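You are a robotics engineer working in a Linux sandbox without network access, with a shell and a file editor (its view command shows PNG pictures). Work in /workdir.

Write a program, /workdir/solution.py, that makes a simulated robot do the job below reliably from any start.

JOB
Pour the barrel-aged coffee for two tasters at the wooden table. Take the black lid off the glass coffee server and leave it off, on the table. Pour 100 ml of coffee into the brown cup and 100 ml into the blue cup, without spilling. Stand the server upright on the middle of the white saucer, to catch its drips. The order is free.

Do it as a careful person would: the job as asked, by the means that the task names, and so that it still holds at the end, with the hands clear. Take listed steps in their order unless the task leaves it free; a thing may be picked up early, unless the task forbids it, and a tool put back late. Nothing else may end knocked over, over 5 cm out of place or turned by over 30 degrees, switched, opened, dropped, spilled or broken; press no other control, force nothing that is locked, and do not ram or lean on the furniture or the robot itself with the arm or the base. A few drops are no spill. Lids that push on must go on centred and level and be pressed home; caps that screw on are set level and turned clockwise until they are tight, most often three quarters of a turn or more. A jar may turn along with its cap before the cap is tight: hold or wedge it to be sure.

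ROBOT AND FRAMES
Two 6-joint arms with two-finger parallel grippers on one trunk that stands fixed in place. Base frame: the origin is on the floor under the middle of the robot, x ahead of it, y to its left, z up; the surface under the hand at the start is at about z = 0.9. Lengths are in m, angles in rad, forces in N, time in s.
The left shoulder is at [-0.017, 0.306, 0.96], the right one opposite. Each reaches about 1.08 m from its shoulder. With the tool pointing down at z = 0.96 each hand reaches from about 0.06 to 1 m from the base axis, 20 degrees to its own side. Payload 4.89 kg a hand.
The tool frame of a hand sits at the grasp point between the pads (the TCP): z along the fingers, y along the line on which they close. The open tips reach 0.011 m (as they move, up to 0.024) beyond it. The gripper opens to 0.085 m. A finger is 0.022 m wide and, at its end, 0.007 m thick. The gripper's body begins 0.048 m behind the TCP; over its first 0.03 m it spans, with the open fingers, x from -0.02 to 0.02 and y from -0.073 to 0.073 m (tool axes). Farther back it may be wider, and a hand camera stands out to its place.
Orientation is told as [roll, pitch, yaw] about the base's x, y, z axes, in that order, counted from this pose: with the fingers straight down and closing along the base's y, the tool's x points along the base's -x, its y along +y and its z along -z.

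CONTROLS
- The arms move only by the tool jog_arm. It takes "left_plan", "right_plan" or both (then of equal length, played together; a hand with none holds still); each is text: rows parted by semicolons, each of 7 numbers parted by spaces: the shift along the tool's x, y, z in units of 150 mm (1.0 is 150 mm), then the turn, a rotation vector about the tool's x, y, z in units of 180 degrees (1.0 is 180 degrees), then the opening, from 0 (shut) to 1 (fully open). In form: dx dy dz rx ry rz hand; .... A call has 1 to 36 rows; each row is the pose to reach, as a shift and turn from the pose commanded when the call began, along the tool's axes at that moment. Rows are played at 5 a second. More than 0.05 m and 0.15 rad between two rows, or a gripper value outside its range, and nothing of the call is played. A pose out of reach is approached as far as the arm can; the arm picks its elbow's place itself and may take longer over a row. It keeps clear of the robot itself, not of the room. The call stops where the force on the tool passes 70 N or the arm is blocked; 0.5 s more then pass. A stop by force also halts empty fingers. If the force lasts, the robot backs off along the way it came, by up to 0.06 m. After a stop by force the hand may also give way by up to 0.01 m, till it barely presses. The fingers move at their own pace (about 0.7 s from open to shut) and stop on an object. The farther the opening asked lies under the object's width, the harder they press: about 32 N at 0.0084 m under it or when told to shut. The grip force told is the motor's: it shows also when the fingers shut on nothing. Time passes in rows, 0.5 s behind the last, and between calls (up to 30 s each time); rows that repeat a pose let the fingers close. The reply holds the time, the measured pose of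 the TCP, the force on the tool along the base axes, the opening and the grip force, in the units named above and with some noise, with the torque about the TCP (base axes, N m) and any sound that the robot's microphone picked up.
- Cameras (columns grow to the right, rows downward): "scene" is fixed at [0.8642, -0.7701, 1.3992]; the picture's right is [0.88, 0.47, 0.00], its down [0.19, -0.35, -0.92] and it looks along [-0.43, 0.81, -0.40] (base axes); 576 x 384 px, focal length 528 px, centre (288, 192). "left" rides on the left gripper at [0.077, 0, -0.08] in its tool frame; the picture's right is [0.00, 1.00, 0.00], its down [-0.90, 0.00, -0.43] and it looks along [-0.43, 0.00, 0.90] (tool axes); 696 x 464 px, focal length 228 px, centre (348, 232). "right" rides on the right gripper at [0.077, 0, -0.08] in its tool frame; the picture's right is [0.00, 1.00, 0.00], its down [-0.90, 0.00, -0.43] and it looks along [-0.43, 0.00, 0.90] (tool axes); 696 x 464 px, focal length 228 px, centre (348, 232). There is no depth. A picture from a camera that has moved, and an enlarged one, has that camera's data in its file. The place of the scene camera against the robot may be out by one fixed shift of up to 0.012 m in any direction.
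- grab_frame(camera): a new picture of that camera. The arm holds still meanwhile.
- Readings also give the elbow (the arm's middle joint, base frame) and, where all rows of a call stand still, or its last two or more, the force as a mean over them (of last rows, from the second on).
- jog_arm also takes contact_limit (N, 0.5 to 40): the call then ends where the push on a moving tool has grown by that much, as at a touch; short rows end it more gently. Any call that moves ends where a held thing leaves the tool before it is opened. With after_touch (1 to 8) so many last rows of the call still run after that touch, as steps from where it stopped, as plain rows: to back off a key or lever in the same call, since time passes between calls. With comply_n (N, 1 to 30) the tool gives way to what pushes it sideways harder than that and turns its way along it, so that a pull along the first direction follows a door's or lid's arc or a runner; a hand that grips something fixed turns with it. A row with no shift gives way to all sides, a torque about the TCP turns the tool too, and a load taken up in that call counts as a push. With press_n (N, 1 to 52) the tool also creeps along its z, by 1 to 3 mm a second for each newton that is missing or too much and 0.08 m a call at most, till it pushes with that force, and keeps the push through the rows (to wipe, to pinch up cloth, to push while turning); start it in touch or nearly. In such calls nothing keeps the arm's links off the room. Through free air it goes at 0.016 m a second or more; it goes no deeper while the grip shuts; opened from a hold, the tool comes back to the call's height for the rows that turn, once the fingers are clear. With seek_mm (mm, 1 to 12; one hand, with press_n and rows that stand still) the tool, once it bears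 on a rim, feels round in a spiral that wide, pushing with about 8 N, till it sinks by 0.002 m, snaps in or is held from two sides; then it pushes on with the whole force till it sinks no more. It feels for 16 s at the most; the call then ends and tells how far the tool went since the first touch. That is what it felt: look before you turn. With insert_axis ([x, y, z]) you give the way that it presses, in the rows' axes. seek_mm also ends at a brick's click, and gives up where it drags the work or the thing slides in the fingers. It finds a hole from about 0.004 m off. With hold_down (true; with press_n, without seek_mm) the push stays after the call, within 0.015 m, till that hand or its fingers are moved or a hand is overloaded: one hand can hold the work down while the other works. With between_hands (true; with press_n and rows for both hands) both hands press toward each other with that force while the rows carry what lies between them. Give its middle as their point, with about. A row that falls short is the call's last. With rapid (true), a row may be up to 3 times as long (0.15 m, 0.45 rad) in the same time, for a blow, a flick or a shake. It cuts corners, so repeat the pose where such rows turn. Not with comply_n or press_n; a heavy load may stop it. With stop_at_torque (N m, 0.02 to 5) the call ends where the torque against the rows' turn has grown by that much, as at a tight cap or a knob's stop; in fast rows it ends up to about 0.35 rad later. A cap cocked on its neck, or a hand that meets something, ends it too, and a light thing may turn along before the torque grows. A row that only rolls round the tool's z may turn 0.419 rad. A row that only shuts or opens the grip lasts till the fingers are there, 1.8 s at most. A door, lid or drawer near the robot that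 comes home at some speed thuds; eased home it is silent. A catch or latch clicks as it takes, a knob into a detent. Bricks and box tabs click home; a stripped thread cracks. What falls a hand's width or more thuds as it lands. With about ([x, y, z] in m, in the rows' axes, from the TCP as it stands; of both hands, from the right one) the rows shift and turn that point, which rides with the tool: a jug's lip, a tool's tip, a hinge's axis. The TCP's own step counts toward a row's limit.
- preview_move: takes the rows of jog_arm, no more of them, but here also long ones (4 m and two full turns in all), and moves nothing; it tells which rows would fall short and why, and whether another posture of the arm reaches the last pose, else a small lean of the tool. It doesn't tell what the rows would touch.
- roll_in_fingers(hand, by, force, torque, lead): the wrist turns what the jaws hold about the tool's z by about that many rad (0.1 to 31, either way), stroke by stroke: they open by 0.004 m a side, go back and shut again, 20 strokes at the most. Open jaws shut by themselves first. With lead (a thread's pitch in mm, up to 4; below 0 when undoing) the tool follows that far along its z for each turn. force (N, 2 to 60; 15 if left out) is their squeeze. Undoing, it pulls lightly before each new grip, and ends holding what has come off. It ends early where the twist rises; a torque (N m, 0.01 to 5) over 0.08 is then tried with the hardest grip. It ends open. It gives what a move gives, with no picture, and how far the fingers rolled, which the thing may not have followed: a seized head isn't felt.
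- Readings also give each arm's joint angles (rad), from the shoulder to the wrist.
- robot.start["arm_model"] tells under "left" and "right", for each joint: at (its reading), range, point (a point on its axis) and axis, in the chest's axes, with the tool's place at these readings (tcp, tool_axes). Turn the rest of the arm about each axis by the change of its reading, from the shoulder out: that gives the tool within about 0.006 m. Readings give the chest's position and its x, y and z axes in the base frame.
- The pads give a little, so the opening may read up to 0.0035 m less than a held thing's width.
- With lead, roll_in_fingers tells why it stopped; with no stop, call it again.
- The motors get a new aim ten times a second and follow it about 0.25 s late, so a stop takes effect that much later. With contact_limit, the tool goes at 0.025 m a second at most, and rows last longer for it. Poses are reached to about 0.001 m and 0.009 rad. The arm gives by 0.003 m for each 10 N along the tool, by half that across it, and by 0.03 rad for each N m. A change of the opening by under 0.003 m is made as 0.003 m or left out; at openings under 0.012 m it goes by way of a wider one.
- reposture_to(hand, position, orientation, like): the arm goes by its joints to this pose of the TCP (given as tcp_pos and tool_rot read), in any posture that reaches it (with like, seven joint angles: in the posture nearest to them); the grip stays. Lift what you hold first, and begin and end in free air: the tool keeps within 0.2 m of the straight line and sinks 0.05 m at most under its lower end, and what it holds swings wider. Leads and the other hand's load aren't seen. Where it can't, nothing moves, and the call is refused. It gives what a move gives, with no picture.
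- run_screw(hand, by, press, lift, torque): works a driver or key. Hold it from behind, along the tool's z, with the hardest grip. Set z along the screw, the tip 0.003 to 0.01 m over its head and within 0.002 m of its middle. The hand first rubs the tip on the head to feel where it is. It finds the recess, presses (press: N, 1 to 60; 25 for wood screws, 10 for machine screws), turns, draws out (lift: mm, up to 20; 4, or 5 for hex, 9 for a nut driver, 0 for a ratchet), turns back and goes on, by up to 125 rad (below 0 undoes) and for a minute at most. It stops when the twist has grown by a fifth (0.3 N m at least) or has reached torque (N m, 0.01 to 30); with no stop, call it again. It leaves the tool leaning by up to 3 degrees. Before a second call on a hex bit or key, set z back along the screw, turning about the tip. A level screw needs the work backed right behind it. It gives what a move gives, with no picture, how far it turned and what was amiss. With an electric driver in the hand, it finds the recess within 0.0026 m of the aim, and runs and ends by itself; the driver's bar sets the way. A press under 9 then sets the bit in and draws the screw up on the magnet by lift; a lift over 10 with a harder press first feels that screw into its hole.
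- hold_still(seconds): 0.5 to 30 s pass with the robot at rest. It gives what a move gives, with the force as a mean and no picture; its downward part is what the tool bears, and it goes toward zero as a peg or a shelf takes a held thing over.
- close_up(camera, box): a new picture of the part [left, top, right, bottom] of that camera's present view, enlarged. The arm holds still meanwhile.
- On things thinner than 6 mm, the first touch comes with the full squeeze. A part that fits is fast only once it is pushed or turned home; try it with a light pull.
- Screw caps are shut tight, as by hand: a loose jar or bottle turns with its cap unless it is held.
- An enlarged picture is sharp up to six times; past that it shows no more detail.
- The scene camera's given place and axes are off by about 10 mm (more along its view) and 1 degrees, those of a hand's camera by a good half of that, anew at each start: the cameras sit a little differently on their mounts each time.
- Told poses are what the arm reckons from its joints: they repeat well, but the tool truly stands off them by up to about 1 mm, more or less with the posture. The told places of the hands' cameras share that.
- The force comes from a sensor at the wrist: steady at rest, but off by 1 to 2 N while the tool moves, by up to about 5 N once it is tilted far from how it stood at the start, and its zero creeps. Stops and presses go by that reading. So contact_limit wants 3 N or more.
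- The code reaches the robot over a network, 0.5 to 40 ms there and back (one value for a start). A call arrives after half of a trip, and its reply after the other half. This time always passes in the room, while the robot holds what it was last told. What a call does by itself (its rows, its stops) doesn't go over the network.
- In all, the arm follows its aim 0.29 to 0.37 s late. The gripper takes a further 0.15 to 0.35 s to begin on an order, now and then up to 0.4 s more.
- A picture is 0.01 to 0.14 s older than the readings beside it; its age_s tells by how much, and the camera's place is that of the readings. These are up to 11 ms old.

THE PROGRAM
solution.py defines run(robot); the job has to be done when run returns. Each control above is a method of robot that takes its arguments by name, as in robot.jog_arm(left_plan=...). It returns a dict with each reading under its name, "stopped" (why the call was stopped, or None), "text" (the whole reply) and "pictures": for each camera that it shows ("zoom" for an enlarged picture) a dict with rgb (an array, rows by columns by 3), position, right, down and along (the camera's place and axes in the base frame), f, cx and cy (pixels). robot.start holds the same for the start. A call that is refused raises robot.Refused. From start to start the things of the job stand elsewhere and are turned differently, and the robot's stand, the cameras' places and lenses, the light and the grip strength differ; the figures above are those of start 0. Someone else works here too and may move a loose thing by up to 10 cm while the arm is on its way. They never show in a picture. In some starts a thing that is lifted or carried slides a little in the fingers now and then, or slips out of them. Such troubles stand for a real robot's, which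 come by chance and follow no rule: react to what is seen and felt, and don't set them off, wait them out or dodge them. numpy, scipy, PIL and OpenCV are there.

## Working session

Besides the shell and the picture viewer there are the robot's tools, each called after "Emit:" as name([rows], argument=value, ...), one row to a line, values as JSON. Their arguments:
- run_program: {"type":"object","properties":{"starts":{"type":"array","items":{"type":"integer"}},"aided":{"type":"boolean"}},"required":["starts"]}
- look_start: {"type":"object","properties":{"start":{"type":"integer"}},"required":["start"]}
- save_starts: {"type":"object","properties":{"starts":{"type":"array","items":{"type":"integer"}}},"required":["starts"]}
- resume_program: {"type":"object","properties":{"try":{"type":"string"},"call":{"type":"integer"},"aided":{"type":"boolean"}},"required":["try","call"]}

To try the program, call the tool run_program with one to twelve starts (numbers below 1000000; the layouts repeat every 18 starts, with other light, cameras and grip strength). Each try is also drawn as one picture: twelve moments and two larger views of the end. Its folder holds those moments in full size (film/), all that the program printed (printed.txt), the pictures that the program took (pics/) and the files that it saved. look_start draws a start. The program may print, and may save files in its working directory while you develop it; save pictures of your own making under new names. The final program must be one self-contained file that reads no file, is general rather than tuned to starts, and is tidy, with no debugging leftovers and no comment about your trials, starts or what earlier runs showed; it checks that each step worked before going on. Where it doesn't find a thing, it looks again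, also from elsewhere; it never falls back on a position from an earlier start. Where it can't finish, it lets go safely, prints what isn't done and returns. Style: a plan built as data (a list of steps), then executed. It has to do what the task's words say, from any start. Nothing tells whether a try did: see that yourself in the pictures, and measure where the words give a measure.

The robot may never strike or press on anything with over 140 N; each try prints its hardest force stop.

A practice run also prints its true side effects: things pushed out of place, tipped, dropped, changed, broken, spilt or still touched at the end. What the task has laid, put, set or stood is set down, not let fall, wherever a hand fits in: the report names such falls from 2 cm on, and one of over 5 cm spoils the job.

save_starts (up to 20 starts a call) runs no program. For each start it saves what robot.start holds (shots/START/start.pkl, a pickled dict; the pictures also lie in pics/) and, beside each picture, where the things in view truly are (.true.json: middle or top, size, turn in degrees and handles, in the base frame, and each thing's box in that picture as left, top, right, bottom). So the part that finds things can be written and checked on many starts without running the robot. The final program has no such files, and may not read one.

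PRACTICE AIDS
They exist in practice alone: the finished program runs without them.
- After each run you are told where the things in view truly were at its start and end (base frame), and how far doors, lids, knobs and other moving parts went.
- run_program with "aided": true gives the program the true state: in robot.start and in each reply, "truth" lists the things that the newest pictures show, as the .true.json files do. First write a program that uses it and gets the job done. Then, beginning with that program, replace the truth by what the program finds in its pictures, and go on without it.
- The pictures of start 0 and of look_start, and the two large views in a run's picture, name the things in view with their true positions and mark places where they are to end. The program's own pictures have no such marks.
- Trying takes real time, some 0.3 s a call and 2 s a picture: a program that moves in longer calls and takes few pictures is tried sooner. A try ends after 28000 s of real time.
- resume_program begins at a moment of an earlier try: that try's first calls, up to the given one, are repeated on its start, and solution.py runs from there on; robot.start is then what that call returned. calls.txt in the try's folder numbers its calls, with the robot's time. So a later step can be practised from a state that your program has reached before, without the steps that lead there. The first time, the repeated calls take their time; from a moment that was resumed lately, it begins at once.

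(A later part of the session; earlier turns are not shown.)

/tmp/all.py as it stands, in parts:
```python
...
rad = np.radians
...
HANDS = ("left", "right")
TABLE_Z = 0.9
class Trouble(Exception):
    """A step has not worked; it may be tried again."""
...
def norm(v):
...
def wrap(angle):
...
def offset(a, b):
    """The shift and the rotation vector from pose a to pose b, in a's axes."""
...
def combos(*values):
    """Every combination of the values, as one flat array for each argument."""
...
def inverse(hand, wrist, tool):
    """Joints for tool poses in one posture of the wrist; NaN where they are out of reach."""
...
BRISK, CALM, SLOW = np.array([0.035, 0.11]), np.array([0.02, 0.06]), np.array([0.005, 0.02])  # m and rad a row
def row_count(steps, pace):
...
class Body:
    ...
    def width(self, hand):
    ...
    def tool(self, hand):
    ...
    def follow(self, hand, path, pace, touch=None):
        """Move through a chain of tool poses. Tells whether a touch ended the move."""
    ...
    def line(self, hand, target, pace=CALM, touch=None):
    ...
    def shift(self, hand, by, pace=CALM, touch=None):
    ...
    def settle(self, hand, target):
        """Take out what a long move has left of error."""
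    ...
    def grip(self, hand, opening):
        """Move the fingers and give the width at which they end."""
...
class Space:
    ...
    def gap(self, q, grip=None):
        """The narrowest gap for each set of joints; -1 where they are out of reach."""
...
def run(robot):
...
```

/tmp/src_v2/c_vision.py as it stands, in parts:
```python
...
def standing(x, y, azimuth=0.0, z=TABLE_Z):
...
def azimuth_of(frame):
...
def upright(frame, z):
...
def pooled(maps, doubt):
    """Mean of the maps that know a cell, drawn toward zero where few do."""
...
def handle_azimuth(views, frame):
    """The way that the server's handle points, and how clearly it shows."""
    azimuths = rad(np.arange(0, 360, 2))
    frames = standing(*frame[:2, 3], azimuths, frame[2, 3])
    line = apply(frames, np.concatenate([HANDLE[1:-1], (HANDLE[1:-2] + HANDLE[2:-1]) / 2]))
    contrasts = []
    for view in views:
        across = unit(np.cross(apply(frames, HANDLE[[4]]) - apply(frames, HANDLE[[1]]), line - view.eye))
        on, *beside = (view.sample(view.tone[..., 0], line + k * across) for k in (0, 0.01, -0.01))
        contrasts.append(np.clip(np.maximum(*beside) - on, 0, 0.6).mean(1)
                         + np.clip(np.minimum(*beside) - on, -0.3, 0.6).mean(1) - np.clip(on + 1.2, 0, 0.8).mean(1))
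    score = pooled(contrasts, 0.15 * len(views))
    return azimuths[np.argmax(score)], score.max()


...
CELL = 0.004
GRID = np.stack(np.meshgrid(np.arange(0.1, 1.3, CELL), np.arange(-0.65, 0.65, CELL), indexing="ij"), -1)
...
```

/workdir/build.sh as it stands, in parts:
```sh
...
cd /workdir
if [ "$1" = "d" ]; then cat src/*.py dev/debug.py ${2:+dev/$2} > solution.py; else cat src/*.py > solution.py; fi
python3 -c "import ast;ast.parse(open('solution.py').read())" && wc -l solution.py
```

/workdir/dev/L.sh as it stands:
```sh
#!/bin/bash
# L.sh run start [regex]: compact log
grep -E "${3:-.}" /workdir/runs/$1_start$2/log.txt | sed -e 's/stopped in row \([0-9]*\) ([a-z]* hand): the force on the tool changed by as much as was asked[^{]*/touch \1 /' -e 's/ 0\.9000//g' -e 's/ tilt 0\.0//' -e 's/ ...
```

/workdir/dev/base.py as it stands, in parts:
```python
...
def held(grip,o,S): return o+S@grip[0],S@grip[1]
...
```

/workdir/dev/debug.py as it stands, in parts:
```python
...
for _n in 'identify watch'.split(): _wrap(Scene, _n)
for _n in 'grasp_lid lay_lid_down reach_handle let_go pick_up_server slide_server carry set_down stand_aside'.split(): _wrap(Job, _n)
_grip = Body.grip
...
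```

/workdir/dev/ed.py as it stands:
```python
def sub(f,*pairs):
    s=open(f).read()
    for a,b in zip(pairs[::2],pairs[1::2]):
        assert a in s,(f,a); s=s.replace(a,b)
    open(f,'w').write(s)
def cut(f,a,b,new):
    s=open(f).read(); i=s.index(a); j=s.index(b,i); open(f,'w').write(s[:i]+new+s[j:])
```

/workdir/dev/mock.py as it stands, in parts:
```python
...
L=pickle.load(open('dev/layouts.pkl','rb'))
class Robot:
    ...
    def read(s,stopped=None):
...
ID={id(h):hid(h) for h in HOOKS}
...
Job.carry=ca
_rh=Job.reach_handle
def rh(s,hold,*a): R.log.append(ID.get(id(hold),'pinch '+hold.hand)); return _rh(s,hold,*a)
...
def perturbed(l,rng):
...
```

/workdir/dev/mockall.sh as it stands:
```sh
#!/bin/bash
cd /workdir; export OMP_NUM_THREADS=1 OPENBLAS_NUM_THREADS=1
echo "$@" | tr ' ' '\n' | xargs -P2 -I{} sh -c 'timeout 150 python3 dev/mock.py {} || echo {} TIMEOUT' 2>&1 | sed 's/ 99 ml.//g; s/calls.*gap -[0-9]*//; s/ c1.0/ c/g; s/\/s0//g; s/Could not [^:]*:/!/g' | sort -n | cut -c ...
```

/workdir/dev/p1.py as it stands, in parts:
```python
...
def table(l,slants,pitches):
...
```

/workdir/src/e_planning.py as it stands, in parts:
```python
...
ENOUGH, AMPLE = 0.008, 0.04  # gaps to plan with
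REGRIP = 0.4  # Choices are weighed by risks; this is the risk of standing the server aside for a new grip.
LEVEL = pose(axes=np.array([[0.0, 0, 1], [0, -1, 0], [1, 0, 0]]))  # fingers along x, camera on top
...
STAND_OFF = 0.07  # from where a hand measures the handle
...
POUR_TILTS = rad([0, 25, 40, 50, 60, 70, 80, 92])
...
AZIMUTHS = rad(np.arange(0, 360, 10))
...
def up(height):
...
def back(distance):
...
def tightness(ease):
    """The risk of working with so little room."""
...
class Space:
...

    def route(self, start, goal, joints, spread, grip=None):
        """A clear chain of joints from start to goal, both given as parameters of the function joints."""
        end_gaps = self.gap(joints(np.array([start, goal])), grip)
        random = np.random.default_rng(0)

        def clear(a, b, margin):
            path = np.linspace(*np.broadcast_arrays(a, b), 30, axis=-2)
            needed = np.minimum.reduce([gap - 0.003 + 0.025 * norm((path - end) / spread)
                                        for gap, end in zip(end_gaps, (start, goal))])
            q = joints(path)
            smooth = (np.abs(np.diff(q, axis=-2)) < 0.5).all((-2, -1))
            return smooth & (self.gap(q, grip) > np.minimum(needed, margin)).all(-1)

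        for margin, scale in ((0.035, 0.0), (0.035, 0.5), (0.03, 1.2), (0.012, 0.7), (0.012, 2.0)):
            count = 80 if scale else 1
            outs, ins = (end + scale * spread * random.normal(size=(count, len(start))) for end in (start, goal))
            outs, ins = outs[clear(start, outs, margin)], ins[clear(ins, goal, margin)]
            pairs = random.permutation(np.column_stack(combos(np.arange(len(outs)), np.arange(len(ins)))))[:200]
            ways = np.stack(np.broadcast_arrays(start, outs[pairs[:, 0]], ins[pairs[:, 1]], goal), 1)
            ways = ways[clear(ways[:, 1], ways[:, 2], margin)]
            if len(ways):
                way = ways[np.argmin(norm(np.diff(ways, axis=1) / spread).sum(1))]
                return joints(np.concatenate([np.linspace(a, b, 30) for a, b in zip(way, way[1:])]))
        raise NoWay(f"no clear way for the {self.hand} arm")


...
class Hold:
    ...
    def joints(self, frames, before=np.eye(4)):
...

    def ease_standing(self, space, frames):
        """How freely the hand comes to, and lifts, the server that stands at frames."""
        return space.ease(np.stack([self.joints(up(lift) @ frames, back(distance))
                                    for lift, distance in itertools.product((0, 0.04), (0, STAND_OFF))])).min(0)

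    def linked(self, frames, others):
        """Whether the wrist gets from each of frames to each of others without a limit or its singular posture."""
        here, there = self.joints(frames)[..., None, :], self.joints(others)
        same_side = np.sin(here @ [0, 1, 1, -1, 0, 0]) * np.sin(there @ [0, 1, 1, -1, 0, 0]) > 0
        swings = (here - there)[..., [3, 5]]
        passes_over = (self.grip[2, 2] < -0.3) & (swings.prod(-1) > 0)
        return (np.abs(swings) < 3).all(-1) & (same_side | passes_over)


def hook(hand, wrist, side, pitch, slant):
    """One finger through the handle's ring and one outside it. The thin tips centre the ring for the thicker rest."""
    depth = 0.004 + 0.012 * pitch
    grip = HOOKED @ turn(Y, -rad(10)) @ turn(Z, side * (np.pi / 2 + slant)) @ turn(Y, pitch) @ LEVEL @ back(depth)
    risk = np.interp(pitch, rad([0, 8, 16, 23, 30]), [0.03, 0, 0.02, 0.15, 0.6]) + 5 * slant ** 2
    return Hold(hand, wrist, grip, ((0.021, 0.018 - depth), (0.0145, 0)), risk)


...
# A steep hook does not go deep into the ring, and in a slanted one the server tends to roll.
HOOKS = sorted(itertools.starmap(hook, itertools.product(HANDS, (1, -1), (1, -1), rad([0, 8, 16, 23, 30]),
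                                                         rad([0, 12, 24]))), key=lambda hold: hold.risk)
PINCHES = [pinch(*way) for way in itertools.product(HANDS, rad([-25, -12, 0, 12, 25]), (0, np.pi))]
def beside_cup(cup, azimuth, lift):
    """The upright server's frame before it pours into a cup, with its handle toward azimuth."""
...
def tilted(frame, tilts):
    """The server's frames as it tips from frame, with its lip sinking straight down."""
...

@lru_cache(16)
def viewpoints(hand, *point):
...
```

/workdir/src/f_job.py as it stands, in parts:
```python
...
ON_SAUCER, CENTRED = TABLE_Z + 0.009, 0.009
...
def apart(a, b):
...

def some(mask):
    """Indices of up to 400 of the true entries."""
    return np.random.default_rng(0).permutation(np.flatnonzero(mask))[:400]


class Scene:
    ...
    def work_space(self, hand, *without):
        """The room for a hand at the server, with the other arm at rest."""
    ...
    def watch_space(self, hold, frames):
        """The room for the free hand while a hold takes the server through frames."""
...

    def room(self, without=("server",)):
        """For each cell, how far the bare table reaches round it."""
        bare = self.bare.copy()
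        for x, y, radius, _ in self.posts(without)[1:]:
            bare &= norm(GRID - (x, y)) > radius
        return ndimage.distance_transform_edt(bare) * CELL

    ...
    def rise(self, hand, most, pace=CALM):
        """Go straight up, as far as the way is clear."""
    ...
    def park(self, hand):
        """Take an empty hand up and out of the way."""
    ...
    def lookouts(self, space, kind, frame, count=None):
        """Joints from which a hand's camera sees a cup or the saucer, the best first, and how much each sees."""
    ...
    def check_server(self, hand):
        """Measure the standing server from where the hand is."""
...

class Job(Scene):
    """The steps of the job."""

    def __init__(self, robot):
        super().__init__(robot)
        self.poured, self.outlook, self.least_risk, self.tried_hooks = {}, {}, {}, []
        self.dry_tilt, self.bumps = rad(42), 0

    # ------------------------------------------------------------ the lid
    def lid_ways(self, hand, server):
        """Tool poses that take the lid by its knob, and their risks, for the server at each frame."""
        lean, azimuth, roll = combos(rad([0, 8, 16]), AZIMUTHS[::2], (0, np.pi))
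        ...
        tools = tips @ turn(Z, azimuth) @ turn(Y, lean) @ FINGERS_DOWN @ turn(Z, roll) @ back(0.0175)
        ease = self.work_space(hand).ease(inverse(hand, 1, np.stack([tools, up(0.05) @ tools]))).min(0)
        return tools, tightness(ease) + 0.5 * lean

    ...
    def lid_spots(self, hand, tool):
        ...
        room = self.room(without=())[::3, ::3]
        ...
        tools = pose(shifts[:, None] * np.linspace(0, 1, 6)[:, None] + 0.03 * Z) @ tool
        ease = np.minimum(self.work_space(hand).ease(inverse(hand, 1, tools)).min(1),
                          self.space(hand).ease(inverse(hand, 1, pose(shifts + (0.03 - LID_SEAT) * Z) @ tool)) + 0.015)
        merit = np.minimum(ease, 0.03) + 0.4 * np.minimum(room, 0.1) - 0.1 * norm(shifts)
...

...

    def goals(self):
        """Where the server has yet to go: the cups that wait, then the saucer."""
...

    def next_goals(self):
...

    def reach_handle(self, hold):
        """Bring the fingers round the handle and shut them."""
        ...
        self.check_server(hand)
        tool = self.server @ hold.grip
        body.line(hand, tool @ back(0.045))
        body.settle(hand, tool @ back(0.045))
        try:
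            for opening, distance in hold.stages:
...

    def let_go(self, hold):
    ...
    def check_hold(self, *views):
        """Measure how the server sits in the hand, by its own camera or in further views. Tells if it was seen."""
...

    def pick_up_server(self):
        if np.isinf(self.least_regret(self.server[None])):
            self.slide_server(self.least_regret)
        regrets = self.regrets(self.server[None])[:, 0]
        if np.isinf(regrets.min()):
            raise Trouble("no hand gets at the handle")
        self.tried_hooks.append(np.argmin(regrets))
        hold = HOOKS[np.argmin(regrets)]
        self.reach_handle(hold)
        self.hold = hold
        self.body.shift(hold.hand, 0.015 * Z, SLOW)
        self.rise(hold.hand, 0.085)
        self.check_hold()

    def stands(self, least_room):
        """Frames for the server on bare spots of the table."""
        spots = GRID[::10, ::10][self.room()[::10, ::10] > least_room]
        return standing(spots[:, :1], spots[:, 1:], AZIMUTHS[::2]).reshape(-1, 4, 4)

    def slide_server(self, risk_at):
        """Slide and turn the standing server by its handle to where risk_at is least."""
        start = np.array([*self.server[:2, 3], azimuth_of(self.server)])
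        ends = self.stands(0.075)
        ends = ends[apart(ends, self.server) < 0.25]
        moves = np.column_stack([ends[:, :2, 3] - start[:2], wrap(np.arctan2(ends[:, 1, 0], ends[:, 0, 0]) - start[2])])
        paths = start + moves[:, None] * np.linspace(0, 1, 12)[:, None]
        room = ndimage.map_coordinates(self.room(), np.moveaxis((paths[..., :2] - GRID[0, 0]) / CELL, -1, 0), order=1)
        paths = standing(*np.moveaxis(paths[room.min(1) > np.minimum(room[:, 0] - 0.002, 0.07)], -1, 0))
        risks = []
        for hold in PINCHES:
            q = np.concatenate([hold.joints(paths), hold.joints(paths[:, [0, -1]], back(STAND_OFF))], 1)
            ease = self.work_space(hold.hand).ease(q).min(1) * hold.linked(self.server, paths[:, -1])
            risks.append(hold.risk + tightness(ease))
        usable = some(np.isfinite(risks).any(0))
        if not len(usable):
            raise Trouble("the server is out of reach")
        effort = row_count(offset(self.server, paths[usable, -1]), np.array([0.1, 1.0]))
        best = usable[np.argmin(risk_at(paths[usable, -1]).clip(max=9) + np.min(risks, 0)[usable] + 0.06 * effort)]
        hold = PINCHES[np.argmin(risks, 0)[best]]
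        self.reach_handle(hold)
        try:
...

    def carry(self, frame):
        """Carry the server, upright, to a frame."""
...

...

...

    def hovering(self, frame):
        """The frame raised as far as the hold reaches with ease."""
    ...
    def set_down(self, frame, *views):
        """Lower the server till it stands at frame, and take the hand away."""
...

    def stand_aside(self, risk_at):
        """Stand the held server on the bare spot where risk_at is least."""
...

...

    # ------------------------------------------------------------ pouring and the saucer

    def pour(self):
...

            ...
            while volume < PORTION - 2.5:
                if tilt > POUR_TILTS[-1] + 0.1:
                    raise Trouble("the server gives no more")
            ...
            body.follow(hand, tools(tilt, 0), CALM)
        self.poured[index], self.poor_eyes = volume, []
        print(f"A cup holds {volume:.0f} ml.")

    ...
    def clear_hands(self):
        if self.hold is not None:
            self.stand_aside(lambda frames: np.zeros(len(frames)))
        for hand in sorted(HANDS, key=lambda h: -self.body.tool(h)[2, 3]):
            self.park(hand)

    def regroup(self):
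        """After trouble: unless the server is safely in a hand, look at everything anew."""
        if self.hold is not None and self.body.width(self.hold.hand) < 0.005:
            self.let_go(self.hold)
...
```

```bash
cd /workdir; cp -r src dev/src_v1; cat > /tmp/e.py <<'E'
import sys; sys.path.insert(0,'dev')
from ed import *
f='src/e_planning.py'
sub(f,'REGRIP = 0.4  # Choices are weighed by risks; this is the risk of standing the server aside for a new grip.',
'REGRIP, HOPELESS = 0.3, 99  # Choices are weighed by risks: that of a new grip on the server, that of a dead end.\nSAUCER, TABLE = 2, 3  # where the server may stop, besides the cups 0 and 1',
'''    def route(self, start''','''    def chain_ease(self, chains, grip=None):
        """The least ease along each chain of joints; below zero where a chain breaks."""
        ease = np.where((np.abs(np.diff(chains, axis=-2)) < 0.9).all((-2, -1)), 1.0, -1.0)
        for q in np.moveaxis(chains, -2, 0):
            ease[ease > 0] = np.minimum(ease[ease > 0], self.ease(q[ease > 0], grip))
        return ease

    def route(self, start''')
cut(f,'    def ease_standing','def hook(','''    def ease_standing(self, space, frames):
        """How freely the hand comes to, and lifts, the server that stands at frames."""
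        return space.chain_ease(np.stack([self.joints(up(lift) @ frames, back(distance))
                                          for lift, distance in itertools.product((0, 0.04), (0, STAND_OFF))], -2))

    def branch(self, q):
        """Numbers the ranges of joints (0 to 2) between which the wrist cannot carry the server upright."""
        half_turns = np.round(np.nan_to_num(q[..., 5]) / np.pi)
        passes_over = (self.grip[2, 2] < -0.3) & (half_turns == self.wrist)
        return np.where(passes_over, 1, half_turns + 1).astype(int)


''')
sub(f,'''HOOKS = sorted(itertools.starmap(hook, itertools.product(HANDS, (1, -1), (1, -1), rad([0, 8, 16, 23, 30]),
                                                         rad([0, 12, 24]))), key=lambda hold: hold.risk)''',
'''HOOKS = [hook(*way) for way in itertools.product(HANDS, (1, -1), (1, -1), rad([0, 8, 16, 23, 30]), rad([0, 12, 24]))]''',
'''@lru_cache(16)''','''def next_goals(goals):
    return [goal for goal in goals if goal != SAUCER] or goals


def outlook(risks, stops, goals):
    """For each hold (row) and stop (column): the least risk of meeting all goals if the server goes there next."""
    totals = np.full(risks.shape, np.inf)
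    for goal in next_goals(goals):
        rest = [g for g in goals if g != goal]
        after = outlook(risks, stops, rest).min(1, keepdims=True) if rest else 0
        totals = np.where(stops == goal, risks + after, totals)
    for _ in range(3):
        taken_anew = (risks + totals.min(1, keepdims=True)).min(0)
        totals = np.where(stops == TABLE, risks + REGRIP + taken_anew.clip(max=HOPELESS), totals)
    return totals


@lru_cache(16)''')
f='src/f_job.py'
sub(f,'''def some(mask):
    """Indices of up to 400 of the true entries."""
    return np.random.default_rng(0).permutation(np.flatnonzero(mask))[:400]''','''def some(items, count):
    return np.random.default_rng(0).permutation(items)[:count]''',
'''        self.poured, self.outlook, self.least_risk, self.tried_hooks = {}, {}, {}, []
''','''        self.goals, self.chart, self.tried_hooks = [0, 1, SAUCER], None, np.zeros(len(HOOKS))
''',
'''        ease = self.work_space(hand).ease(inverse(hand, 1, np.stack([tools, up(0.05) @ tools]))).min(0)
''','''        ease = self.work_space(hand).chain_ease(inverse(hand, 1, np.stack([tools, up(0.05) @ tools], -3)))
''',
'''        ease = np.minimum(self.work_space(hand).ease(inverse(hand, 1, tools)).min(1),
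''','''        ease = np.minimum(self.work_space(hand).chain_ease(inverse(hand, 1, tools)),
''',
'''    def room(self, without=("server",)):''','''    def stands(self, least_room):
        """Frames for the server on bare spots of the table."""
        spots = GRID[::10, ::10][self.room()[::10, ::10] > least_room]
        return standing(spots[:, :1], spots[:, 1:], AZIMUTHS[::2]).reshape(-1, 4, 4)

    def room(self, without=("server",)):''',
'''class Job(Scene):''','''class Chart:
    """The stops to which the upright server may be taken, and how risky each is with each hook."""

    def __init__(self, scene, goals):
        self.scene, self.goals = scene, goals
        self.azimuths, self.lifts = combos(AZIMUTHS, [0, 0.025, 0.045])
        groups = [beside_cup(cup, self.azimuths, self.lifts) for cup in scene.cups]
        groups += [standing(*scene.saucer[:2, 3], AZIMUTHS, ON_SAUCER), some(scene.stands(0.08), 1500)]
        if apart(scene.server, scene.saucer) > 0.1:
            groups[TABLE] = np.concatenate([groups[TABLE], scene.server[None]])
        self.frames, self.stops = np.concatenate(groups), np.repeat(np.arange(4), [len(g) for g in groups])
        self.risks = np.array([self.risks_with(hold) for hold in HOOKS])

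    def risks_with(self, hold):
        """A hold's risks, for each branch of its wrist and each stop."""
        risks, stands = np.full(len(self.frames), np.inf), self.stops >= SAUCER
        risks[stands] = tightness(hold.ease_standing(self.scene.work_space(hold.hand), self.frames[stands]))
        for cup in set(self.goals) - {SAUCER}:
            risks[self.stops == cup] = self.pouring_risks(hold, cup)
        return np.where(hold.branch(hold.joints(self.frames)) == np.arange(3)[:, None], hold.risk + risks, np.inf)

    def pouring_risks(self, hold, cup):
        """The risks of the best few frames beside a cup: of little room, a high lip and a poor view into the cup."""
        scene, frames = self.scene, self.frames[self.stops == cup]
        q = hold.joints(tilted(frames, POUR_TILTS))
        bare = tightness(scene.work_space(hold.hand, cup).chain_ease(q, hold.grip)) + 250 * self.lifts ** 2
        risks, order = np.full(len(frames), np.inf), np.argsort(bare)[:np.isfinite(bare).sum()]
        for branch in range(3):
            for i in order[hold.branch(q[order, 0]) == branch][:4]:
                space = scene.watch_space(hold, tilted(frames[i], rad([0, 70])))
                sight = scene.lookouts(space, "cup", scene.cups[cup], 100)[1].max(initial=0)
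                risks[i] = bare[i] + 2 * max(0.8 - sight, 0) + 20 * max(0.4 - sight, 0)
        return risks

    def outlook(self, goals, tried, *held):
        """The totals of outlook: three rows for each hook, which weighs more if tried in vain, then those of held."""
        return outlook(np.vstack([*(self.risks + REGRIP * tried[:, None, None]), *held]), self.stops, goals)


class Job(Scene):''')
cut(f,'    def goals(self):','    def reach_handle','')
sub(f,'''        tool = self.server @ hold.grip
        body.line(hand, tool @ back(0.045))
        body.settle(hand, tool @ back(0.045))
''','''        tool = self.server @ hold.grip
        body.settle(hand, tool @ back(STAND_OFF))
''')
cut(f,'    def pick_up_server','    def carry(self','''    def pick_up_server(self):
        """Hook the handle in the way that makes the rest of the job safest."""
        ahead = self.chart.outlook(self.goals, self.tried_hooks).min(1).reshape(-1, 3)
        if ahead.min() >= HOPELESS:
            raise Trouble("no hand reaches to where the server has to go")

        def risks_at(frames):
            return np.array([tightness(hold.ease_standing(self.work_space(hold.hand), frames)) + hold.risk
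                             + risks[hold.branch(hold.joints(frames))] for hold, risks in zip(HOOKS, ahead)])

        if risks_at(self.server[None]).min() > ahead.min() + 1.5:
            self.slide_server(lambda frames: risks_at(frames).min(0))
        risks = risks_at(self.server[None])[:, 0]
        if risks.min() >= HOPELESS:
            raise Trouble("no hand gets at the handle")
        self.tried_hooks[np.argmin(risks)] += 1
        hold = HOOKS[np.argmin(risks)]
        self.reach_handle(hold)
        self.hold = hold
        self.body.shift(hold.hand, 0.015 * Z, SLOW)
        self.rise(hold.hand, 0.085)
        self.check_hold()

    def slide_server(self, risk_at):
        """Slide and turn the standing server by its handle to where risk_at is least, if that is worth it."""
        start = np.array([*self.server[:2, 3], azimuth_of(self.server)])
        ends = self.stands(0.075)
        ends = ends[apart(ends, self.server) < 0.25]
        moves = np.column_stack([ends[:, :2, 3] - start[:2], wrap(np.arctan2(ends[:, 1, 0], ends[:, 0, 0]) - start[2])])
        paths = start + moves[:, None] * np.linspace(0, 1, 12)[:, None]
        room = ndimage.map_coordinates(self.room(), np.moveaxis((paths[..., :2] - GRID[0, 0]) / CELL, -1, 0), order=1)
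        paths = standing(*np.moveaxis(paths[room.min(1) > np.minimum(room[:, 0] - 0.002, 0.07)], -1, 0))
        risks = []
        for hold in PINCHES:
            coming, going = (hold.joints(paths[:, [end]], back(STAND_OFF)) for end in (0, -1))
            chains = np.concatenate([coming, hold.joints(paths), going], 1)
            risks.append(hold.risk + tightness(self.work_space(hold.hand).chain_ease(chains)))
        usable = some(np.flatnonzero(np.isfinite(risks).any(0)), 400)
        if not len(usable):
            return
        effort = row_count(offset(self.server, paths[usable, -1]), np.array([0.1, 1.0]))
        totals = risk_at(paths[usable, -1]).clip(max=HOPELESS) + np.min(risks, 0)[usable] + 0.06 * effort
        if totals.min() + REGRIP > risk_at(self.server[None]):
            return
        best = usable[np.argmin(totals)]
        hold = PINCHES[np.argmin(risks, 0)[best]]
        self.reach_handle(hold)
        try:
            self.body.follow(hold.hand, up(0.001) @ paths[best, 1:] @ hold.grip, SLOW * 2)
        finally:
            self.server = upright(self.body.tool(hold.hand) @ np.linalg.inv(hold.grip), TABLE_Z)
            self.let_go(hold)
        self.check_server(hold.hand)
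        self.park(hold.hand)

''')
cut(f,'    def stand_aside','    # ------------------------------------------------------------ pouring','''    def carry_on(self, goals):
        """Carry the server to the best next stop on the way to goals. Gives the stop and its frame."""
        hold, chart, q = self.hold, self.chart, self.body.joints(self.hold.hand)
        totals = chart.outlook(goals, self.tried_hooks, chart.risks_with(hold)[hold.branch(q)])[-1]
        totals += 0.03 * np.nan_to_num(norm(hold.joints(chart.frames) - q))
        order = np.argsort(totals)[:np.isfinite(totals).sum()]
        options = [i for stop in range(4) for i in order[chart.stops[order] == stop][:6]]
        for i in sorted(options, key=totals.item):
            try:
                self.carry(self.hovering(chart.frames[i]) if chart.stops[i] >= SAUCER else chart.frames[i])
            except NoWay:
                continue
            return chart.stops[i], chart.frames[i]
        raise Trouble("there is no clear way for the server")

    def bring_server(self):
        """Take the server over a next goal, standing it aside for new grips if need be. Gives goal and frame."""
        self.chart = self.chart or Chart(self, self.goals)
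        for _ in range(4):
            if self.hold is None:
                self.pick_up_server()
            hand = self.hold.hand
            stop, frame = self.carry_on(self.goals)
            if stop != TABLE:
                self.tried_hooks[:] = 0
                return stop, frame
            self.set_down(frame)
            self.park(hand)
        raise Trouble("no grip brings the server to where it has to go")

''')
sub(f,'''        self.poured[index], self.poor_eyes = volume, []
''','''        self.goals.remove(index)
        self.poor_eyes = []
''','''            self.stand_aside(lambda frames: np.zeros(len(frames)))
''','''            self.chart = self.chart or Chart(self, [])
            self.set_down(self.carry_on([])[1])
''','''        if self.hold is not None and self.body.width(self.hold.hand) < 0.005:''','''        self.chart = None
        if self.hold is not None and self.body.width(self.hold.hand) < 0.005:''',
'''        self.azimuths, self.lifts = combos(AZIMUTHS, [0, 0.025, 0.045])
        groups = [beside_cup(cup, self.azimuths, self.lifts) for cup in scene.cups]''','''        azimuths, self.lifts = combos(AZIMUTHS, [0, 0.025, 0.045])
        groups = [beside_cup(cup, azimuths, self.lifts) for cup in scene.cups]''')
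f='src/c_vision.py'
sub(f,'''        contrasts.append(np.clip(np.maximum(*beside) - on, 0, 0.6).mean(1)
                         + np.clip(np.minimum(*beside) - on, -0.3, 0.6).mean(1) - np.clip(on + 1.2, 0, 0.8).mean(1))
''','''        contrast = (np.clip(np.maximum(*beside) - on, 0, 0.6) + np.clip(np.minimum(*beside) - on, -0.3, 0.6)
                    - np.clip(on + 1.2, 0, 0.8))
        contrasts.append(np.where(np.isfinite(contrast).mean(1) > 0.5, pooled(contrast.T, 0.1), np.nan))
''')
sub('dev/debug.py','carry set_down stand_aside','carry set_down')
sub('dev/mock.py','''_rh=Job.reach_handle''','''_sd=Job.set_down
def sd(s,f,*a): R.log.append('(%.2f,%.2f,%.0f)'%(*f[:2,3],np.degrees(azimuth_of(f)))); _sd(s,f,*a)
Job.set_down=sd
_rh=Job.reach_handle''')
E
python3 /tmp/e.py; sed -i 's/timeout 150/timeout 400/' dev/mockall.sh; time dev/mockall.sh 11 2 7 13
```

```text
2 41s  R+1/-1/p16 c (0.54,-0.09,-120) L-1/+1/p8 c0.8 s0.5 (1.03,0.16,-120) Done.
7 31s  L-1/-1/p16 c (0.38,-0.29,60) R+1/+1/p16/s12 c s0.8 (0.39,-0.08,30) Done.
11 25s  pinch left R+1/+1/p23/s24 HIGH45 c HIGH45 c s0.7 (0.40,0.02,20) Done.
13 45s  L+1/-1/p23 (0.46,-0.05,-60) R-1/+1/p16 c c (0.38,0.19,0) L+1/+1/p30/s12 s0.7 (1.06,0.11,-170) Done.
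real	1m28.398s
user	1m58.101s
sys	0m9.486s
```

```bash
cd /workdir; for s in 11 13 7 3 14 5; do echo == $s; W=150 dev/L.sh 027 $s 'reach_handle|held|ml ' | awk '/ml /{n++; if(n%5!=1) next} {print}' | sed 's/array//; s/share/sh/' | head -17; done
```

```text
== 11
[56 87s] > reach_handle ('left', 1, None)
[79 130s] > reach_handle ('right', 1, '+1/p16/s24')
[100 156s] held right 1 0.7847 0.0278 1.0025 az -38.6 tilt 1.4 sh 0.57 moved [ 2.9 -2.9 2.9] [-0.5 -1.5 2. ] T(0.7846 0.0296 0.9990 az -42 tilt 0)
[106 171s] held right 1 1.0497 -0.2886 1.0137 az -80.8 tilt 3.1 sh 0.67 moved [ 1.7 -4. -3. ] [-3.2 -0.2 -0.7] T(1.0536 -0.2868 1.0080 az -83 tilt 
[107 171s] ml 0.0 tilt 3.11 [3] w 0.0105 off [([ 0., 1., -3.])]
[122 190s] ml 0.0 tilt 55.92 [56] w 0.0105 off [([ 0., -1., -2.])]
[136 208s] ml 19.1 tilt 69.82 [69] w 0.0105 off [([ 0., -1., -2.])]
[149 228s] ml 100.8 tilt 77.48 [77] w 0.0105 off [([ 0., -2., -1.])]
[161 248s] ml 100.3 tilt 78.30 [78] w 0.0105 off [([ 0., -1., -2.])]
[170 273s] held right 1 0.6974 -0.0529 0.9912 az -38.8 tilt 0.9 sh 0.70 moved [-0.1 -3.2 0.2] [-1.1 -0.3 1.3] T(0.6976 -0.0504 0.9880 az -42 tilt 1
[186 295s] > reach_handle ('right', -1, '+1/p16/s0')
[212 327s] held right 1 0.6996 -0.0516 1.0022 az -41.4 tilt 1.1 sh 0.49 moved [ 1.2 -5. 2.2] [-1.3 -0.4 2.5] T(0.6997 -0.0483 0.9980 az -43 tilt 1)
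[215 335s] held right 1 0.7006 -0.1316 0.9892 az -100.8 tilt 0.5 sh 0.53 moved [ 1.1 1.3 -0.2] [-0. 0.1 -0.9] T(0.7023 -0.1299 0.9860 az -102 tilt 
[233 356s] > reach_handle ('left', -1, '+1/p16/s0')
[257 388s] held left 1 0.7021 -0.1253 1.0029 az -99.4 tilt 1.2 sh 0.50 moved [-2.3 -2.9 2.3] [-1.2 0.2 1.7] T(0.7020 -0.1279 1.0000 az -100 tilt 0)
[260 397s] held left 1 0.6986 -0.1296 0.9897 az -159.7 tilt 0.9 sh 0.42 moved [ 0.8 -1. -0.1] [-0.6 -0.6 0.4] T(0.6987 -0.1303 0.9850 az -161 tilt 
[316 482s] > reach_handle ('right', 1, '-1/p16/s0')
== 13
[56 85s] > reach_handle ('left', 1, '-1/p23/s0')
[81 135s] held left 1 0.5594 -0.2403 1.0001 az -11.0 tilt 0.9 sh 0.51 moved [0.7 2. 0.8] [-0.1 -0.8 -1. ] T(0.5589 -0.2420 0.9980 az -10 tilt 1)
[90 155s] held left 1 0.3050 -0.0116 0.9914 az -68.9 tilt 0.5 sh 0.35 moved [ 0.1 -0.5 -0.2] [ 0.2 -0.4 1.3] T(0.3031 -0.0124 0.9900 az -70 tilt 0)
[91 155s] ml 0.0 tilt 0.49 [0] w 0.0108 off [([-2., -1., -2.])]
[106 174s] ml 0.0 tilt 55.80 [55] w 0.0108 off [([-1., -2., -0.])]
[120 192s] ml 86.5 tilt 69.81 [69] w 0.0108 off [([-0., -2., -0.])]
[132 213s] ml 99.7 tilt 71.93 [71] w 0.0108 off [([-1., -2., 0.])]
[139 238s] held left 1 0.3789 -0.0899 0.9899 az -78.7 tilt 0.5 sh 0.37 moved [-0.4 -0. 0. ] [-0.1 0.3 1.3] T(0.3782 -0.0908 0.9870 az -81 tilt 1)
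[155 259s] > reach_handle ('right', -1, '+1/p16/s0')
[176 284s] held right 1 0.3789 -0.0920 1.0027 az -77.2 tilt 0.3 sh 0.52 moved [ 0.6 -3.4 2.2] [0.2 0.2 2.7] T(0.3798 -0.0909 1.0000 az -79 tilt 0)
[182 297s] held right 1 0.6568 0.0561 0.9899 az -69.7 tilt 0.6 sh 0.55 moved [ 0.3 -0.5 0.1] [-0.2 -0.2 0.2] T(0.6585 0.0577 0.9870 az -72 tilt 1)
[194 317s] ml 39.0 tilt 75.65 [75] w 0.0104 off [([ 2., -1., -2.])]
[206 338s] ml 91.7 tilt 81.10 [80] w 0.0104 off [([ 3., -2., -1.])]
[225 378s] held right 1 0.3412 0.2298 0.9919 az 1.0 tilt 1.9 sh 0.33 moved [ 0.7 -1.5 1.7] [ 1.2 -0.8 1.1] T(0.3397 0.2324 0.9870 az -2 tilt 0)
[241 400s] > reach_handle ('left', 1, '+1/p23/s24')
[262 425s] held left 1 0.3400 0.2290 1.0028 az -0.9 tilt 1.2 sh 0.45 moved [ 2.8 -3.5 2.6] [-1. -1.2 0.9] T(0.3377 0.2314 1.0000 az -2 tilt 0)
[275 457s] held left 1 1.0586 0.1108 0.9946 az 176.0 tilt 5.3 sh 0.56 moved [ 0.7 -2.2 -5.2] [-5.2 -2.2 -4. ] T(1.0603 0.1064 0.9900 az 177 tilt 3)
== 7
[56 88s] > reach_handle ('left', -1, '-1/p16/s0')
[80 131s] held left 1 0.7928 0.1489 0.9977 az 54.0 tilt 3.7 sh 0.47 moved [ 2.7 -0.5 -1.7] [ 2.4 -2.8 3. ] T(0.7910 0.1471 0.9980 az 52 tilt 1)
[86 142s] held left 1 0.8343 -0.1410 0.9905 az 60.8 tilt 2.4 sh 0.51 moved [-2.7 -0.6 -1.4] [0.8 2. 0.9] T(0.8328 -0.1365 0.9870 az 57 tilt 3)
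[87 142s] ml 0.0 tilt 2.40 [3] w 0.0108 off [([-3., 3., 2.])]
[102 161s] ml 0.0 tilt 55.86 [55] w 0.0104 off [([-4., 1., 2.])]
[116 180s] ml 15.0 tilt 70.00 [69] w 0.0104 off [([-4., -0., 1.])]
[129 200s] ml 100.3 tilt 77.92 [77] w 0.0104 off [([-5., -0., 1.])]
[141 220s] ml 98.6 tilt 78.71 [78] w 0.0104 off [([-4., -0., 1.])]
[150 240s] held left 1 0.5406 -0.0498 0.9903 az 41.3 tilt 0.6 sh 0.52 moved [ 0.4 -0.1 0.2] [ 0.1 -0.7 1.1] T(0.5380 -0.0458 0.9880 az 37 tilt 3)
[166 262s] > reach_handle ('right', 1, '+1/p16/s12')
[187 287s] held right 1 0.5393 -0.0440 1.0013 az 37.8 tilt 0.3 sh 0.53 moved [ 1. -1.3 1.3] [-0.2 0.4 0.8] T(0.5400 -0.0468 0.9990 az 37 tilt 0)
[195 305s] held right 1 1.0248 -0.1402 0.9903 az -89.2 tilt 1.2 sh 0.63 moved [-2.4 -3.6 -0.2] [-1.2 -0.3 0.9] T(1.0250 -0.1417 0.9880 az -90 tilt 
[207 326s] ml 37.0 tilt 82.81 [82] w 0.0104 off [([-2., -1., 1.])]
[220 346s] ml 102.5 tilt 90.84 [89] w 0.0108 off [([-2., -0., 1.])]
[236 380s] held right 1 0.5416 -0.1263 0.9899 az -40.6 tilt 1.0 sh 0.58 moved [-0.2 1.9 0.2] [ 0.5 0.7 -0.3] T(0.5405 -0.1296 0.9870 az -41 tilt 1)
[252 403s] > reach_handle ('left', 1, '-1/p16/s0')
[276 434s] held left 1 0.5422 -0.1374 0.9975 az -39.7 tilt 0.6 sh 0.47 moved [ 2.1 -1.6 -1.8] [ 0.1 -0.4 1.2] T(0.5413 -0.1347 0.9980 az -40 tilt 0
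== 3
[56 84s] > reach_handle ('right', 1, '+1/p23/s0')
[79 131s] ! reach_handle: the handle is not between the fingers
[117 187s] > reach_handle ('right', 1, '+1/p23/s12')
[138 233s] held right 1 0.6192 0.1093 1.0011 az 26.9 tilt 1.1 sh 0.70 moved [-0.5 -1.7 1.4] [-0.3 -0.9 0.5] T(0.6199 0.1089 0.9990 az 27 tilt 1)
[147 254s] held right 1 0.2919 0.1339 0.9919 az 78.6 tilt 1.5 sh 0.40 moved [ 2. 1. -0.3] [-0.2 -1.5 -1.8] T(0.2942 0.1328 0.9900 az 81 tilt 0)
[148 254s] ml 0.0 tilt 1.46 [0] w 0.0108 off [([ 2., 1., -2.])]
[163 273s] ml 0.0 tilt 56.16 [54] w 0.0108 off [([ 2., 2., -0.])]
[177 291s] ml 87.0 tilt 70.05 [68] w 0.0104 off [([ 2., 1., -0.])]
[189 312s] ml 94.9 tilt 71.57 [69] w 0.0104 off [([2., 1., 1.])]
[201 345s] held right 1 0.4204 -0.0913 0.9910 az 121.6 tilt 1.7 sh 0.72 moved [-0.5 -0.3 0.3] [-0.1 1.7 1.7] T(0.4220 -0.0886 0.9860 az 122 tilt 2)
[217 366s] > reach_handle ('right', -1, '-1/p16/s0')
[243 398s] held right 1 0.4204 -0.0880 1.0005 az 122.2 tilt 3.0 sh 0.52 moved [1.3 3.6 0.8] [ 2.5 -2.1 1.3] T(0.4228 -0.0887 0.9990 az 121 tilt 0)
[254 422s] held right 1 0.2682 0.3363 0.9917 az 177.3 tilt 3.5 sh 0.46 moved [ 3.2 -1.5 1.2] [-3.7 0.8 -2.7] T(0.2703 0.3346 0.9850 az 178 tilt 2)
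[261 434s] ml 7.4 tilt 72.36 [71] w 0.0104 off [([-1., 1., -4.])]
[273 455s] ml 83.8 tilt 79.28 [78] w 0.0104 off [([-1., 2., -4.])]
[295 500s] held right 1 0.9453 0.0488 0.9457 az 135.4 tilt 5.6 sh 0.52 moved [-5.1 -0.2 -3.6] [ 5.6 -0.1 5.7] T(0.9454 0.0515 0.9440 az 131 tilt 2)
== 14
[56 86s] > reach_handle ('left', 1, '+1/p23/s0')
[79 131s] held left 1 0.8655 0.2171 1.0013 az -61.1 tilt 1.7 sh 0.46 moved [ 1.8 -1.9 1.4] [ 0.7 -1.3 2.5] T(0.8657 0.2190 0.9970 az -62 tilt 1)
[85 144s] held left 1 0.7494 -0.0441 1.0112 az -98.8 tilt 1.4 sh 0.58 moved [-0.8 10.5 -4.7] [-1.1 0.7 -8.8] T(0.7518 -0.0457 1.0070 az -94 tilt 1)
[86 144s] ml 0.0 tilt 1.42 [1] w 0.0112 off [([ 2., -1., -2.])]
[101 164s] ml 0.0 tilt 55.90 [56] w 0.0108 off [([ 3., -1., -1.])]
[114 184s] ml 59.7 tilt 66.29 [66] w 0.0108 off [([ 3., -1., -1.])]
[127 202s] ml 104.8 tilt 70.19 [70] w 0.0108 off [([ 3., -1., -1.])]
[144 240s] held left 1 0.9615 -0.1014 0.9908 az -110.4 tilt 0.6 sh 0.58 moved [-0.3 -0.8 0.2] [-0.4 0.1 -0.3] T(0.9629 -0.1031 0.9880 az -105 tilt 
[148 248s] ml 0.0 tilt 67.26 [67] w 0.0108 off [([ 4., -3., -1.])]
[161 268s] ml 81.2 tilt 77.94 [77] w 0.0108 off [([ 4., -3., 0.])]
[173 289s] ml 95.4 tilt 80.37 [80] w 0.0108 off [([ 4., -3., -0.])]
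[185 314s] held left 1 0.7796 -0.1300 0.9890 az -103.6 tilt 3.8 sh 0.60 moved [-0.6 -0.1 -0.6] [-3.8 -0.5 -3.8] T(0.7844 -0.1318 0.9850 az -97 tilt
[203 339s] > reach_handle ('right', -1, '+1/p16/s0')
[227 370s] held right 1 0.7806 -0.1324 1.0008 az -94.8 tilt 2.5 sh 0.55 moved [-1.2 -3.4 0.8] [-2.7 0.2 0.2] T(0.7830 -0.1337 0.9990 az -95 tilt 0)
[233 381s] held right 1 0.2799 -0.0778 1.0007 az -67.4 tilt 2.4 sh 0.53 moved [ 1.7 -0.3 0.7] [ 2.5 -0.6 2.6] T(0.2801 -0.0764 0.9960 az -70 tilt 2
== 5
[56 85s] > reach_handle ('left', -1, '+1/p8/s0')
[66 120s] ! reach_handle: the server is not where it was
[107 183s] > reach_handle ('left', -1, '+1/p16/s0')
[131 238s] held left 1 0.3876 -0.0983 0.9988 az -155.3 tilt 2.0 sh 0.49 moved [-0.6 -0.1 -1.8] [-1.7 -1.1 -2.3] T(0.3871 -0.0999 0.9980 az -153 til
[137 250s] held left 1 0.6541 -0.0818 0.9910 az -147.9 tilt 1.1 sh 0.41 moved [ 2. -1. 1.] [ 1. -0.3 2. ] T(0.6545 -0.0818 0.9890 az -147 tilt 2)
[138 250s] ml 0.0 tilt 1.11 [2] w 0.0108 off [([ 1., -1., -1.])]
[153 269s] ml 0.0 tilt 55.81 [55] w 0.0108 off [([ 1., -2., -1.])]
[167 288s] ml 83.8 tilt 69.76 [69] w 0.0105 off [([ 0., -2., -1.])]
[179 308s] ml 98.1 tilt 71.94 [71] w 0.0105 off [([ 1., -2., -0.])]
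[191 340s] held left 1 0.3868 0.1344 0.9882 az -113.5 tilt 1.9 sh 0.53 moved [-3.4 1. -1.6] [-2.2 1. -3.7] T(0.3857 0.1307 0.9870 az -109 tilt 1)
[203 360s] ml 48.0 tilt 76.20 [76] w 0.0105 off [([-1., 1., 3.])]
[215 382s] ml 91.7 tilt 80.99 [80] w 0.0105 off [([-0., 2., 2.])]
[237 423s] held left 1 1.0050 0.0774 0.9727 az -127.2 tilt 3.3 sh 0.53 moved [-0.1 1.6 -0. ] [3.4 0.8 2.6] T(1.0016 0.0761 0.9710 az -126 tilt 2)
```

```bash
cd /workdir; cat > /tmp/e.py <<'E'
import sys; sys.path.insert(0,'dev')
from ed import *
sub('src/e_planning.py','[0.03, 0, 0.02, 0.15, 0.6]) + 5 * slant ** 2','[0.02, 0, 0.01, 0.08, 0.45]) + 1.2 * slant ** 2')
sub('src/f_job.py','if tilt > POUR_TILTS[-1] + 0.1:','if tilt > rad(108):')
E
python3 /tmp/e.py; time dev/mockall.sh $(seq 0 17)
```

```text
0 34s  L-1/-1/p16 c (0.90,0.03,100) R-1/-1/p16 c s0.7 (0.72,0.10,140) Done.
1 34s  L-1/+1/p16 c0.9 (0.34,0.11,-120) L+1/-1/p23 c s0.7 (0.37,-0.05,-60) Done.
2 41s  R+1/-1/p16 c c (0.58,-0.09,-160) L-1/+1/p16/s12 s0.6 (1.03,0.16,-130) Done.
3 38s  R+1/+1/p23/s12 c0.8 HIGH25 c s0.7 (0.94,0.06,-40) Done.
4 35s  R-1/+1/p16 c c s0.6 (0.83,0.12,-60) Done.
5 34s  L-1/+1/p16 c c s0.6 (1.00,0.08,-120) Done.
6 40s  R+1/+1/p23 c0.8 c s0.6 (0.97,-0.02,-30) Done.
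7 26s  L-1/-1/p16 c (0.38,-0.29,60) R+1/+1/p16/s12 c s0.8 (0.39,-0.08,30) Done.
8 37s  R-1/+1/p16 c c s0.5 (0.98,-0.04,-80) Done.
9 TIMEOUT
10 38s  R+1/-1/p23 c c s0.6 (0.94,0.07,160) Done.
11 24s  pinch left R+1/+1/p23/s24 HIGH45 c HIGH45 c s0.7 (0.40,0.02,20) Done.
12 33s  R-1/+1/p16 c c s0.6 (0.86,-0.05,-60) Done.
13 39s  L+1/-1/p23 (0.46,-0.05,-60) R-1/+1/p16 c c (0.34,0.27,0) L+1/+1/p23/s24 s0.7 (1.06,0.11,180) Done.
14 30s  L-1/+1/p23 (0.38,0.07,-120) L+1/-1/p16/s12 c c s0.7 (0.28,-0.07,-60) Done.
15 35s  L-1/+1/p16 c c s0.6 (0.77,0.00,-100) Done.
16 41s  R-1/-1/p8 c c s0.6 (0.96,0.06,130) Done.
17 37s  R+1/+1/p23/s12 c c s0.7 (0.96,0.06,-50) Done.
real	9m12.325s
user	13m41.807s
sys	1m9.503s
```

```bash
cd /workdir; export OMP_NUM_THREADS=1 OPENBLAS_NUM_THREADS=1; cat > dev/p7.py <<'E'
import sys; args=sys.argv[1:]; sys.argv=sys.argv[:1]
exec(open('dev/mock.py').read())
P=builtins.print
class LL(list):
    def append(s,x): P(x,flush=True); list.append(s,x)
_ca2=Job.carry
def ca2(s,f):
    try: _ca2(s,f)
    except NoWay as e: q=s.hold.joints(f); P('  noway',e,f[:3,3],np.degrees(azimuth_of(f)).round(),q,s.body.joints(s.hold.hand),s.space(s.hold.hand).gap(q,s.hold.grip)); raise
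Job.carry=ca2
_ch=Chart.__init__
def ch(s,sc,goals):
    _ch(s,sc,goals); tot=s.outlook(goals,np.zeros(len(HOOKS))); P('chart',goals,tot.min()); r=s.risks.reshape(-1,len(s.frames)); take=r[:,s.stops==3].min(1)
    for g in goals:
        b=r[:,s.stops==g].min(1)
        P(' goal',g,*['%s/b%d %.2f (az%.0f z%.0f take %.2f n%d);'%(ID[id(HOOKS[k//3])],k%3,b[k],np.degrees(azimuth_of(f:=s.frames[s.stops==g][np.argmin(r[k,s.stops==g])])),f[2,3]*1000-991,take[k],np.isfinite(r[k,s.stops==3]).sum()) for k in np.argsort(b+take.clip(max=1))[:int(args[1]) if len(args)>1 else 4]])
Chart.__init__=ch
i=int(args[0]); R=Robot(i%18); R.log=LL(); R.l=L[i] if i<18 else perturbed(L[i%18],np.random.default_rng(i)); R.left=300; R.vol={}
run(R)
E
(timeout 70 python3 dev/p7.py 9 > /tmp/9.txt 2>&1 &) ; timeout 70 python3 dev/p7.py 11 12 | uniq; sleep 40; uniq /tmp/9.txt | head -30
```

```text
chart [0, 1, 2] 2.307773441115354
 goal 0 L+1/-1/p8/s12/b2 0.27 (az70 z0 take inf n0); R+1/+1/p23/s24/b1 1.00 (az-80 z45 take 0.29 n274); R+1/-1/p23/s24/b0 1.01 (az110 z45 take 0.32 n90); R+1/-1/p16/s24/b0 0.92 (az120 z25 take 0.45 n7); L+1/-1/p8/s24/b2 0.38 (az70 z0 take inf n0); L+1/-1/p8/s0/b2 0.48 (az70 z0 take inf n0); R+1/-1/p8/s24/b0 0.55 (az110 z25 take inf n0); L+1/-1/p0/s24/b2 0.71 (az80 z0 take inf n0); L+1/-1/p0/s12/b2 0.76 (az70 z0 take inf n0); R-1/-1/p0/s0/b1 0.91 (az130 z0 take 0.88 n2); R+1/+1/p30/s24/b1 1.31 (az-70 z45 take 0.66 n322); R+1/-1/p0/s24/b0 1.07 (az120 z0 take inf n0);
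 goal 1 R+1/+1/p16/s24/b1 0.62 (az-80 z25 take 0.24 n195); R+1/+1/p23/s24/b1 1.01 (az-80 z45 take 0.29 n274); R+1/+1/p8/s24/b2 0.58 (az-80 z25 take inf n0); R+1/+1/p0/s24/b2 0.62 (az-80 z25 take inf n0); R+1/-1/p23/s24/b0 1.55 (az110 z45 take 0.32 n90); R+1/-1/p8/s24/b0 0.89 (az100 z45 take inf n0); R+1/-1/p16/s24/b0 1.67 (az100 z45 take 0.45 n7); R+1/-1/p0/s24/b0 1.20 (az110 z25 take inf n0); R-1/-1/p8/s0/b1 4.79 (az120 z45 take 0.18 n139); R+1/-1/p30/s24/b0 5.79 (az120 z45 take 0.66 n112); R-1/-1/p0/s0/b1 6.64 (az120 z45 take 0.88 n2); R+1/-1/p0/s12/b0 7.47 (az110 z45 take inf n0);
 goal 2 R-1/-1/p16/s0/b1 0.02 (az140 z-82 take 0.08 n143); L-1/+1/p16/s0/b1 0.02 (az-150 z-82 take 0.08 n159); L-1/-1/p16/s0/b1 0.02 (az50 z-82 take 0.09 n189); R+1/-1/p16/s0/b1 0.02 (az-110 z-82 take 0.09 n139); L+1/+1/p16/s0/b1 0.02 (az120 z-82 take 0.09 n72); R-1/+1/p16/s0/b1 0.02 (az-70 z-82 take 0.09 n126); L+1/-1/p16/s0/b1 0.02 (az-50 z-82 take 0.09 n49); R+1/+1/p16/s0/b1 0.02 (az80 z-82 take 0.09 n160); R+1/-1/p23/s0/b1 0.08 (az-140 z-82 take 0.08 n208); L-1/+1/p23/s0/b1 0.08 (az-150 z-82 take 0.08 n185); L-1/-1/p23/s0/b1 0.08 (az30 z-82 take 0.08 n175); R+1/+1/p23/s0/b1 0.08 (az60 z-82 take 0.08 n282);
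pinch left
R+1/+1/p23/s24
HIGH45
c1.0
99 ml.
HIGH45
c1.0
99 ml.
s0.7
(0.40,0.02,20)
Done.
chart [0, 1, 2] 0.285448623386339
 goal 0 L-1/-1/p16/s0/b1 0.13 (az40 z0 take 0.09 n68); R+1/-1/p16/s0/b1 0.13 (az-150 z0 take 0.09 n73); R-1/+1/p16/s0/b1 0.13 (az-50 z0 take 0.09 n38); L+1/+1/p16/s0/b1 0.13 (az50 z0 take 0.09 n32);
 goal 1 R-1/+1/p16/s0/b1 0.13 (az-30 z0 take 0.09 n38); L-1/+1/p16/s0/b1 0.13 (az-100 z0 take 0.09 n90); L+1/-1/p16/s0/b1 0.15 (az-40 z0 take 0.09 n49); R-1/+1/p23/s0/b1 0.20 (az-60 z0 take 0.08 n48);
 goal 2 R-1/-1/p16/s0/b1 0.02 (az110 z-82 take 0.08 n26); L-1/+1/p16/s0/b1 0.02 (az-120 z-82 take 0.09 n90); L-1/-1/p16/s0/b1 0.02 (az40 z-82 take 0.09 n68); R-1/+1/p16/s0/b1 0.02 (az-90 z-82 take 0.09 n38);
R-1/+1/p23/s0
```

```bash
cd /workdir; export OMP_NUM_THREADS=1 OPENBLAS_NUM_THREADS=1; timeout -s INT 70 python3 dev/p7.py 9 2>&1 | tail -22 | cut -c1-170
```

```text
    try: _ca2(s,f)
         ~~~~^^^^^
  File "<string>", line 72, in ca
  File "all.py", line 1305, in carry
    way = self.space(hold.hand).route(start, np.array([*frame[:3, 3], start[3] + swing]), joints,
                                      np.array([0.1, 0.1, 0.08, 0.4]), hold.grip)
  File "all.py", line 762, in route
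    outs, ins = outs[clear(start, outs, margin)], ins[clear(ins, goal, margin)]
                     ~~~~~^^^^^^^^^^^^^^^^^^^^^
  File "all.py", line 757, in clear
    return smooth & (self.gap(q, grip) > np.minimum(needed, margin)).all(-1)
                     ~~~~~~~~^^^^^^^^^
  File "all.py", line 729, in gap
    post_gap(centres[:, 1:], radii[1:], self.posts),
    ~~~~~~~~^^^^^^^^^^^^^^^^^^^^^^^^^^^^^^^^^^^^^^^
  File "all.py", line 192, in post_gap
    aside = norm(centres[..., None, :2] - posts[:, :2]) - posts[:, 2]
            ~~~~^^^^^^^^^^^^^^^^^^^^^^^^^^^^^^^^^^^^^^^
  File "all.py", line 40, in norm
    def norm(v):
    
KeyboardInterrupt
```

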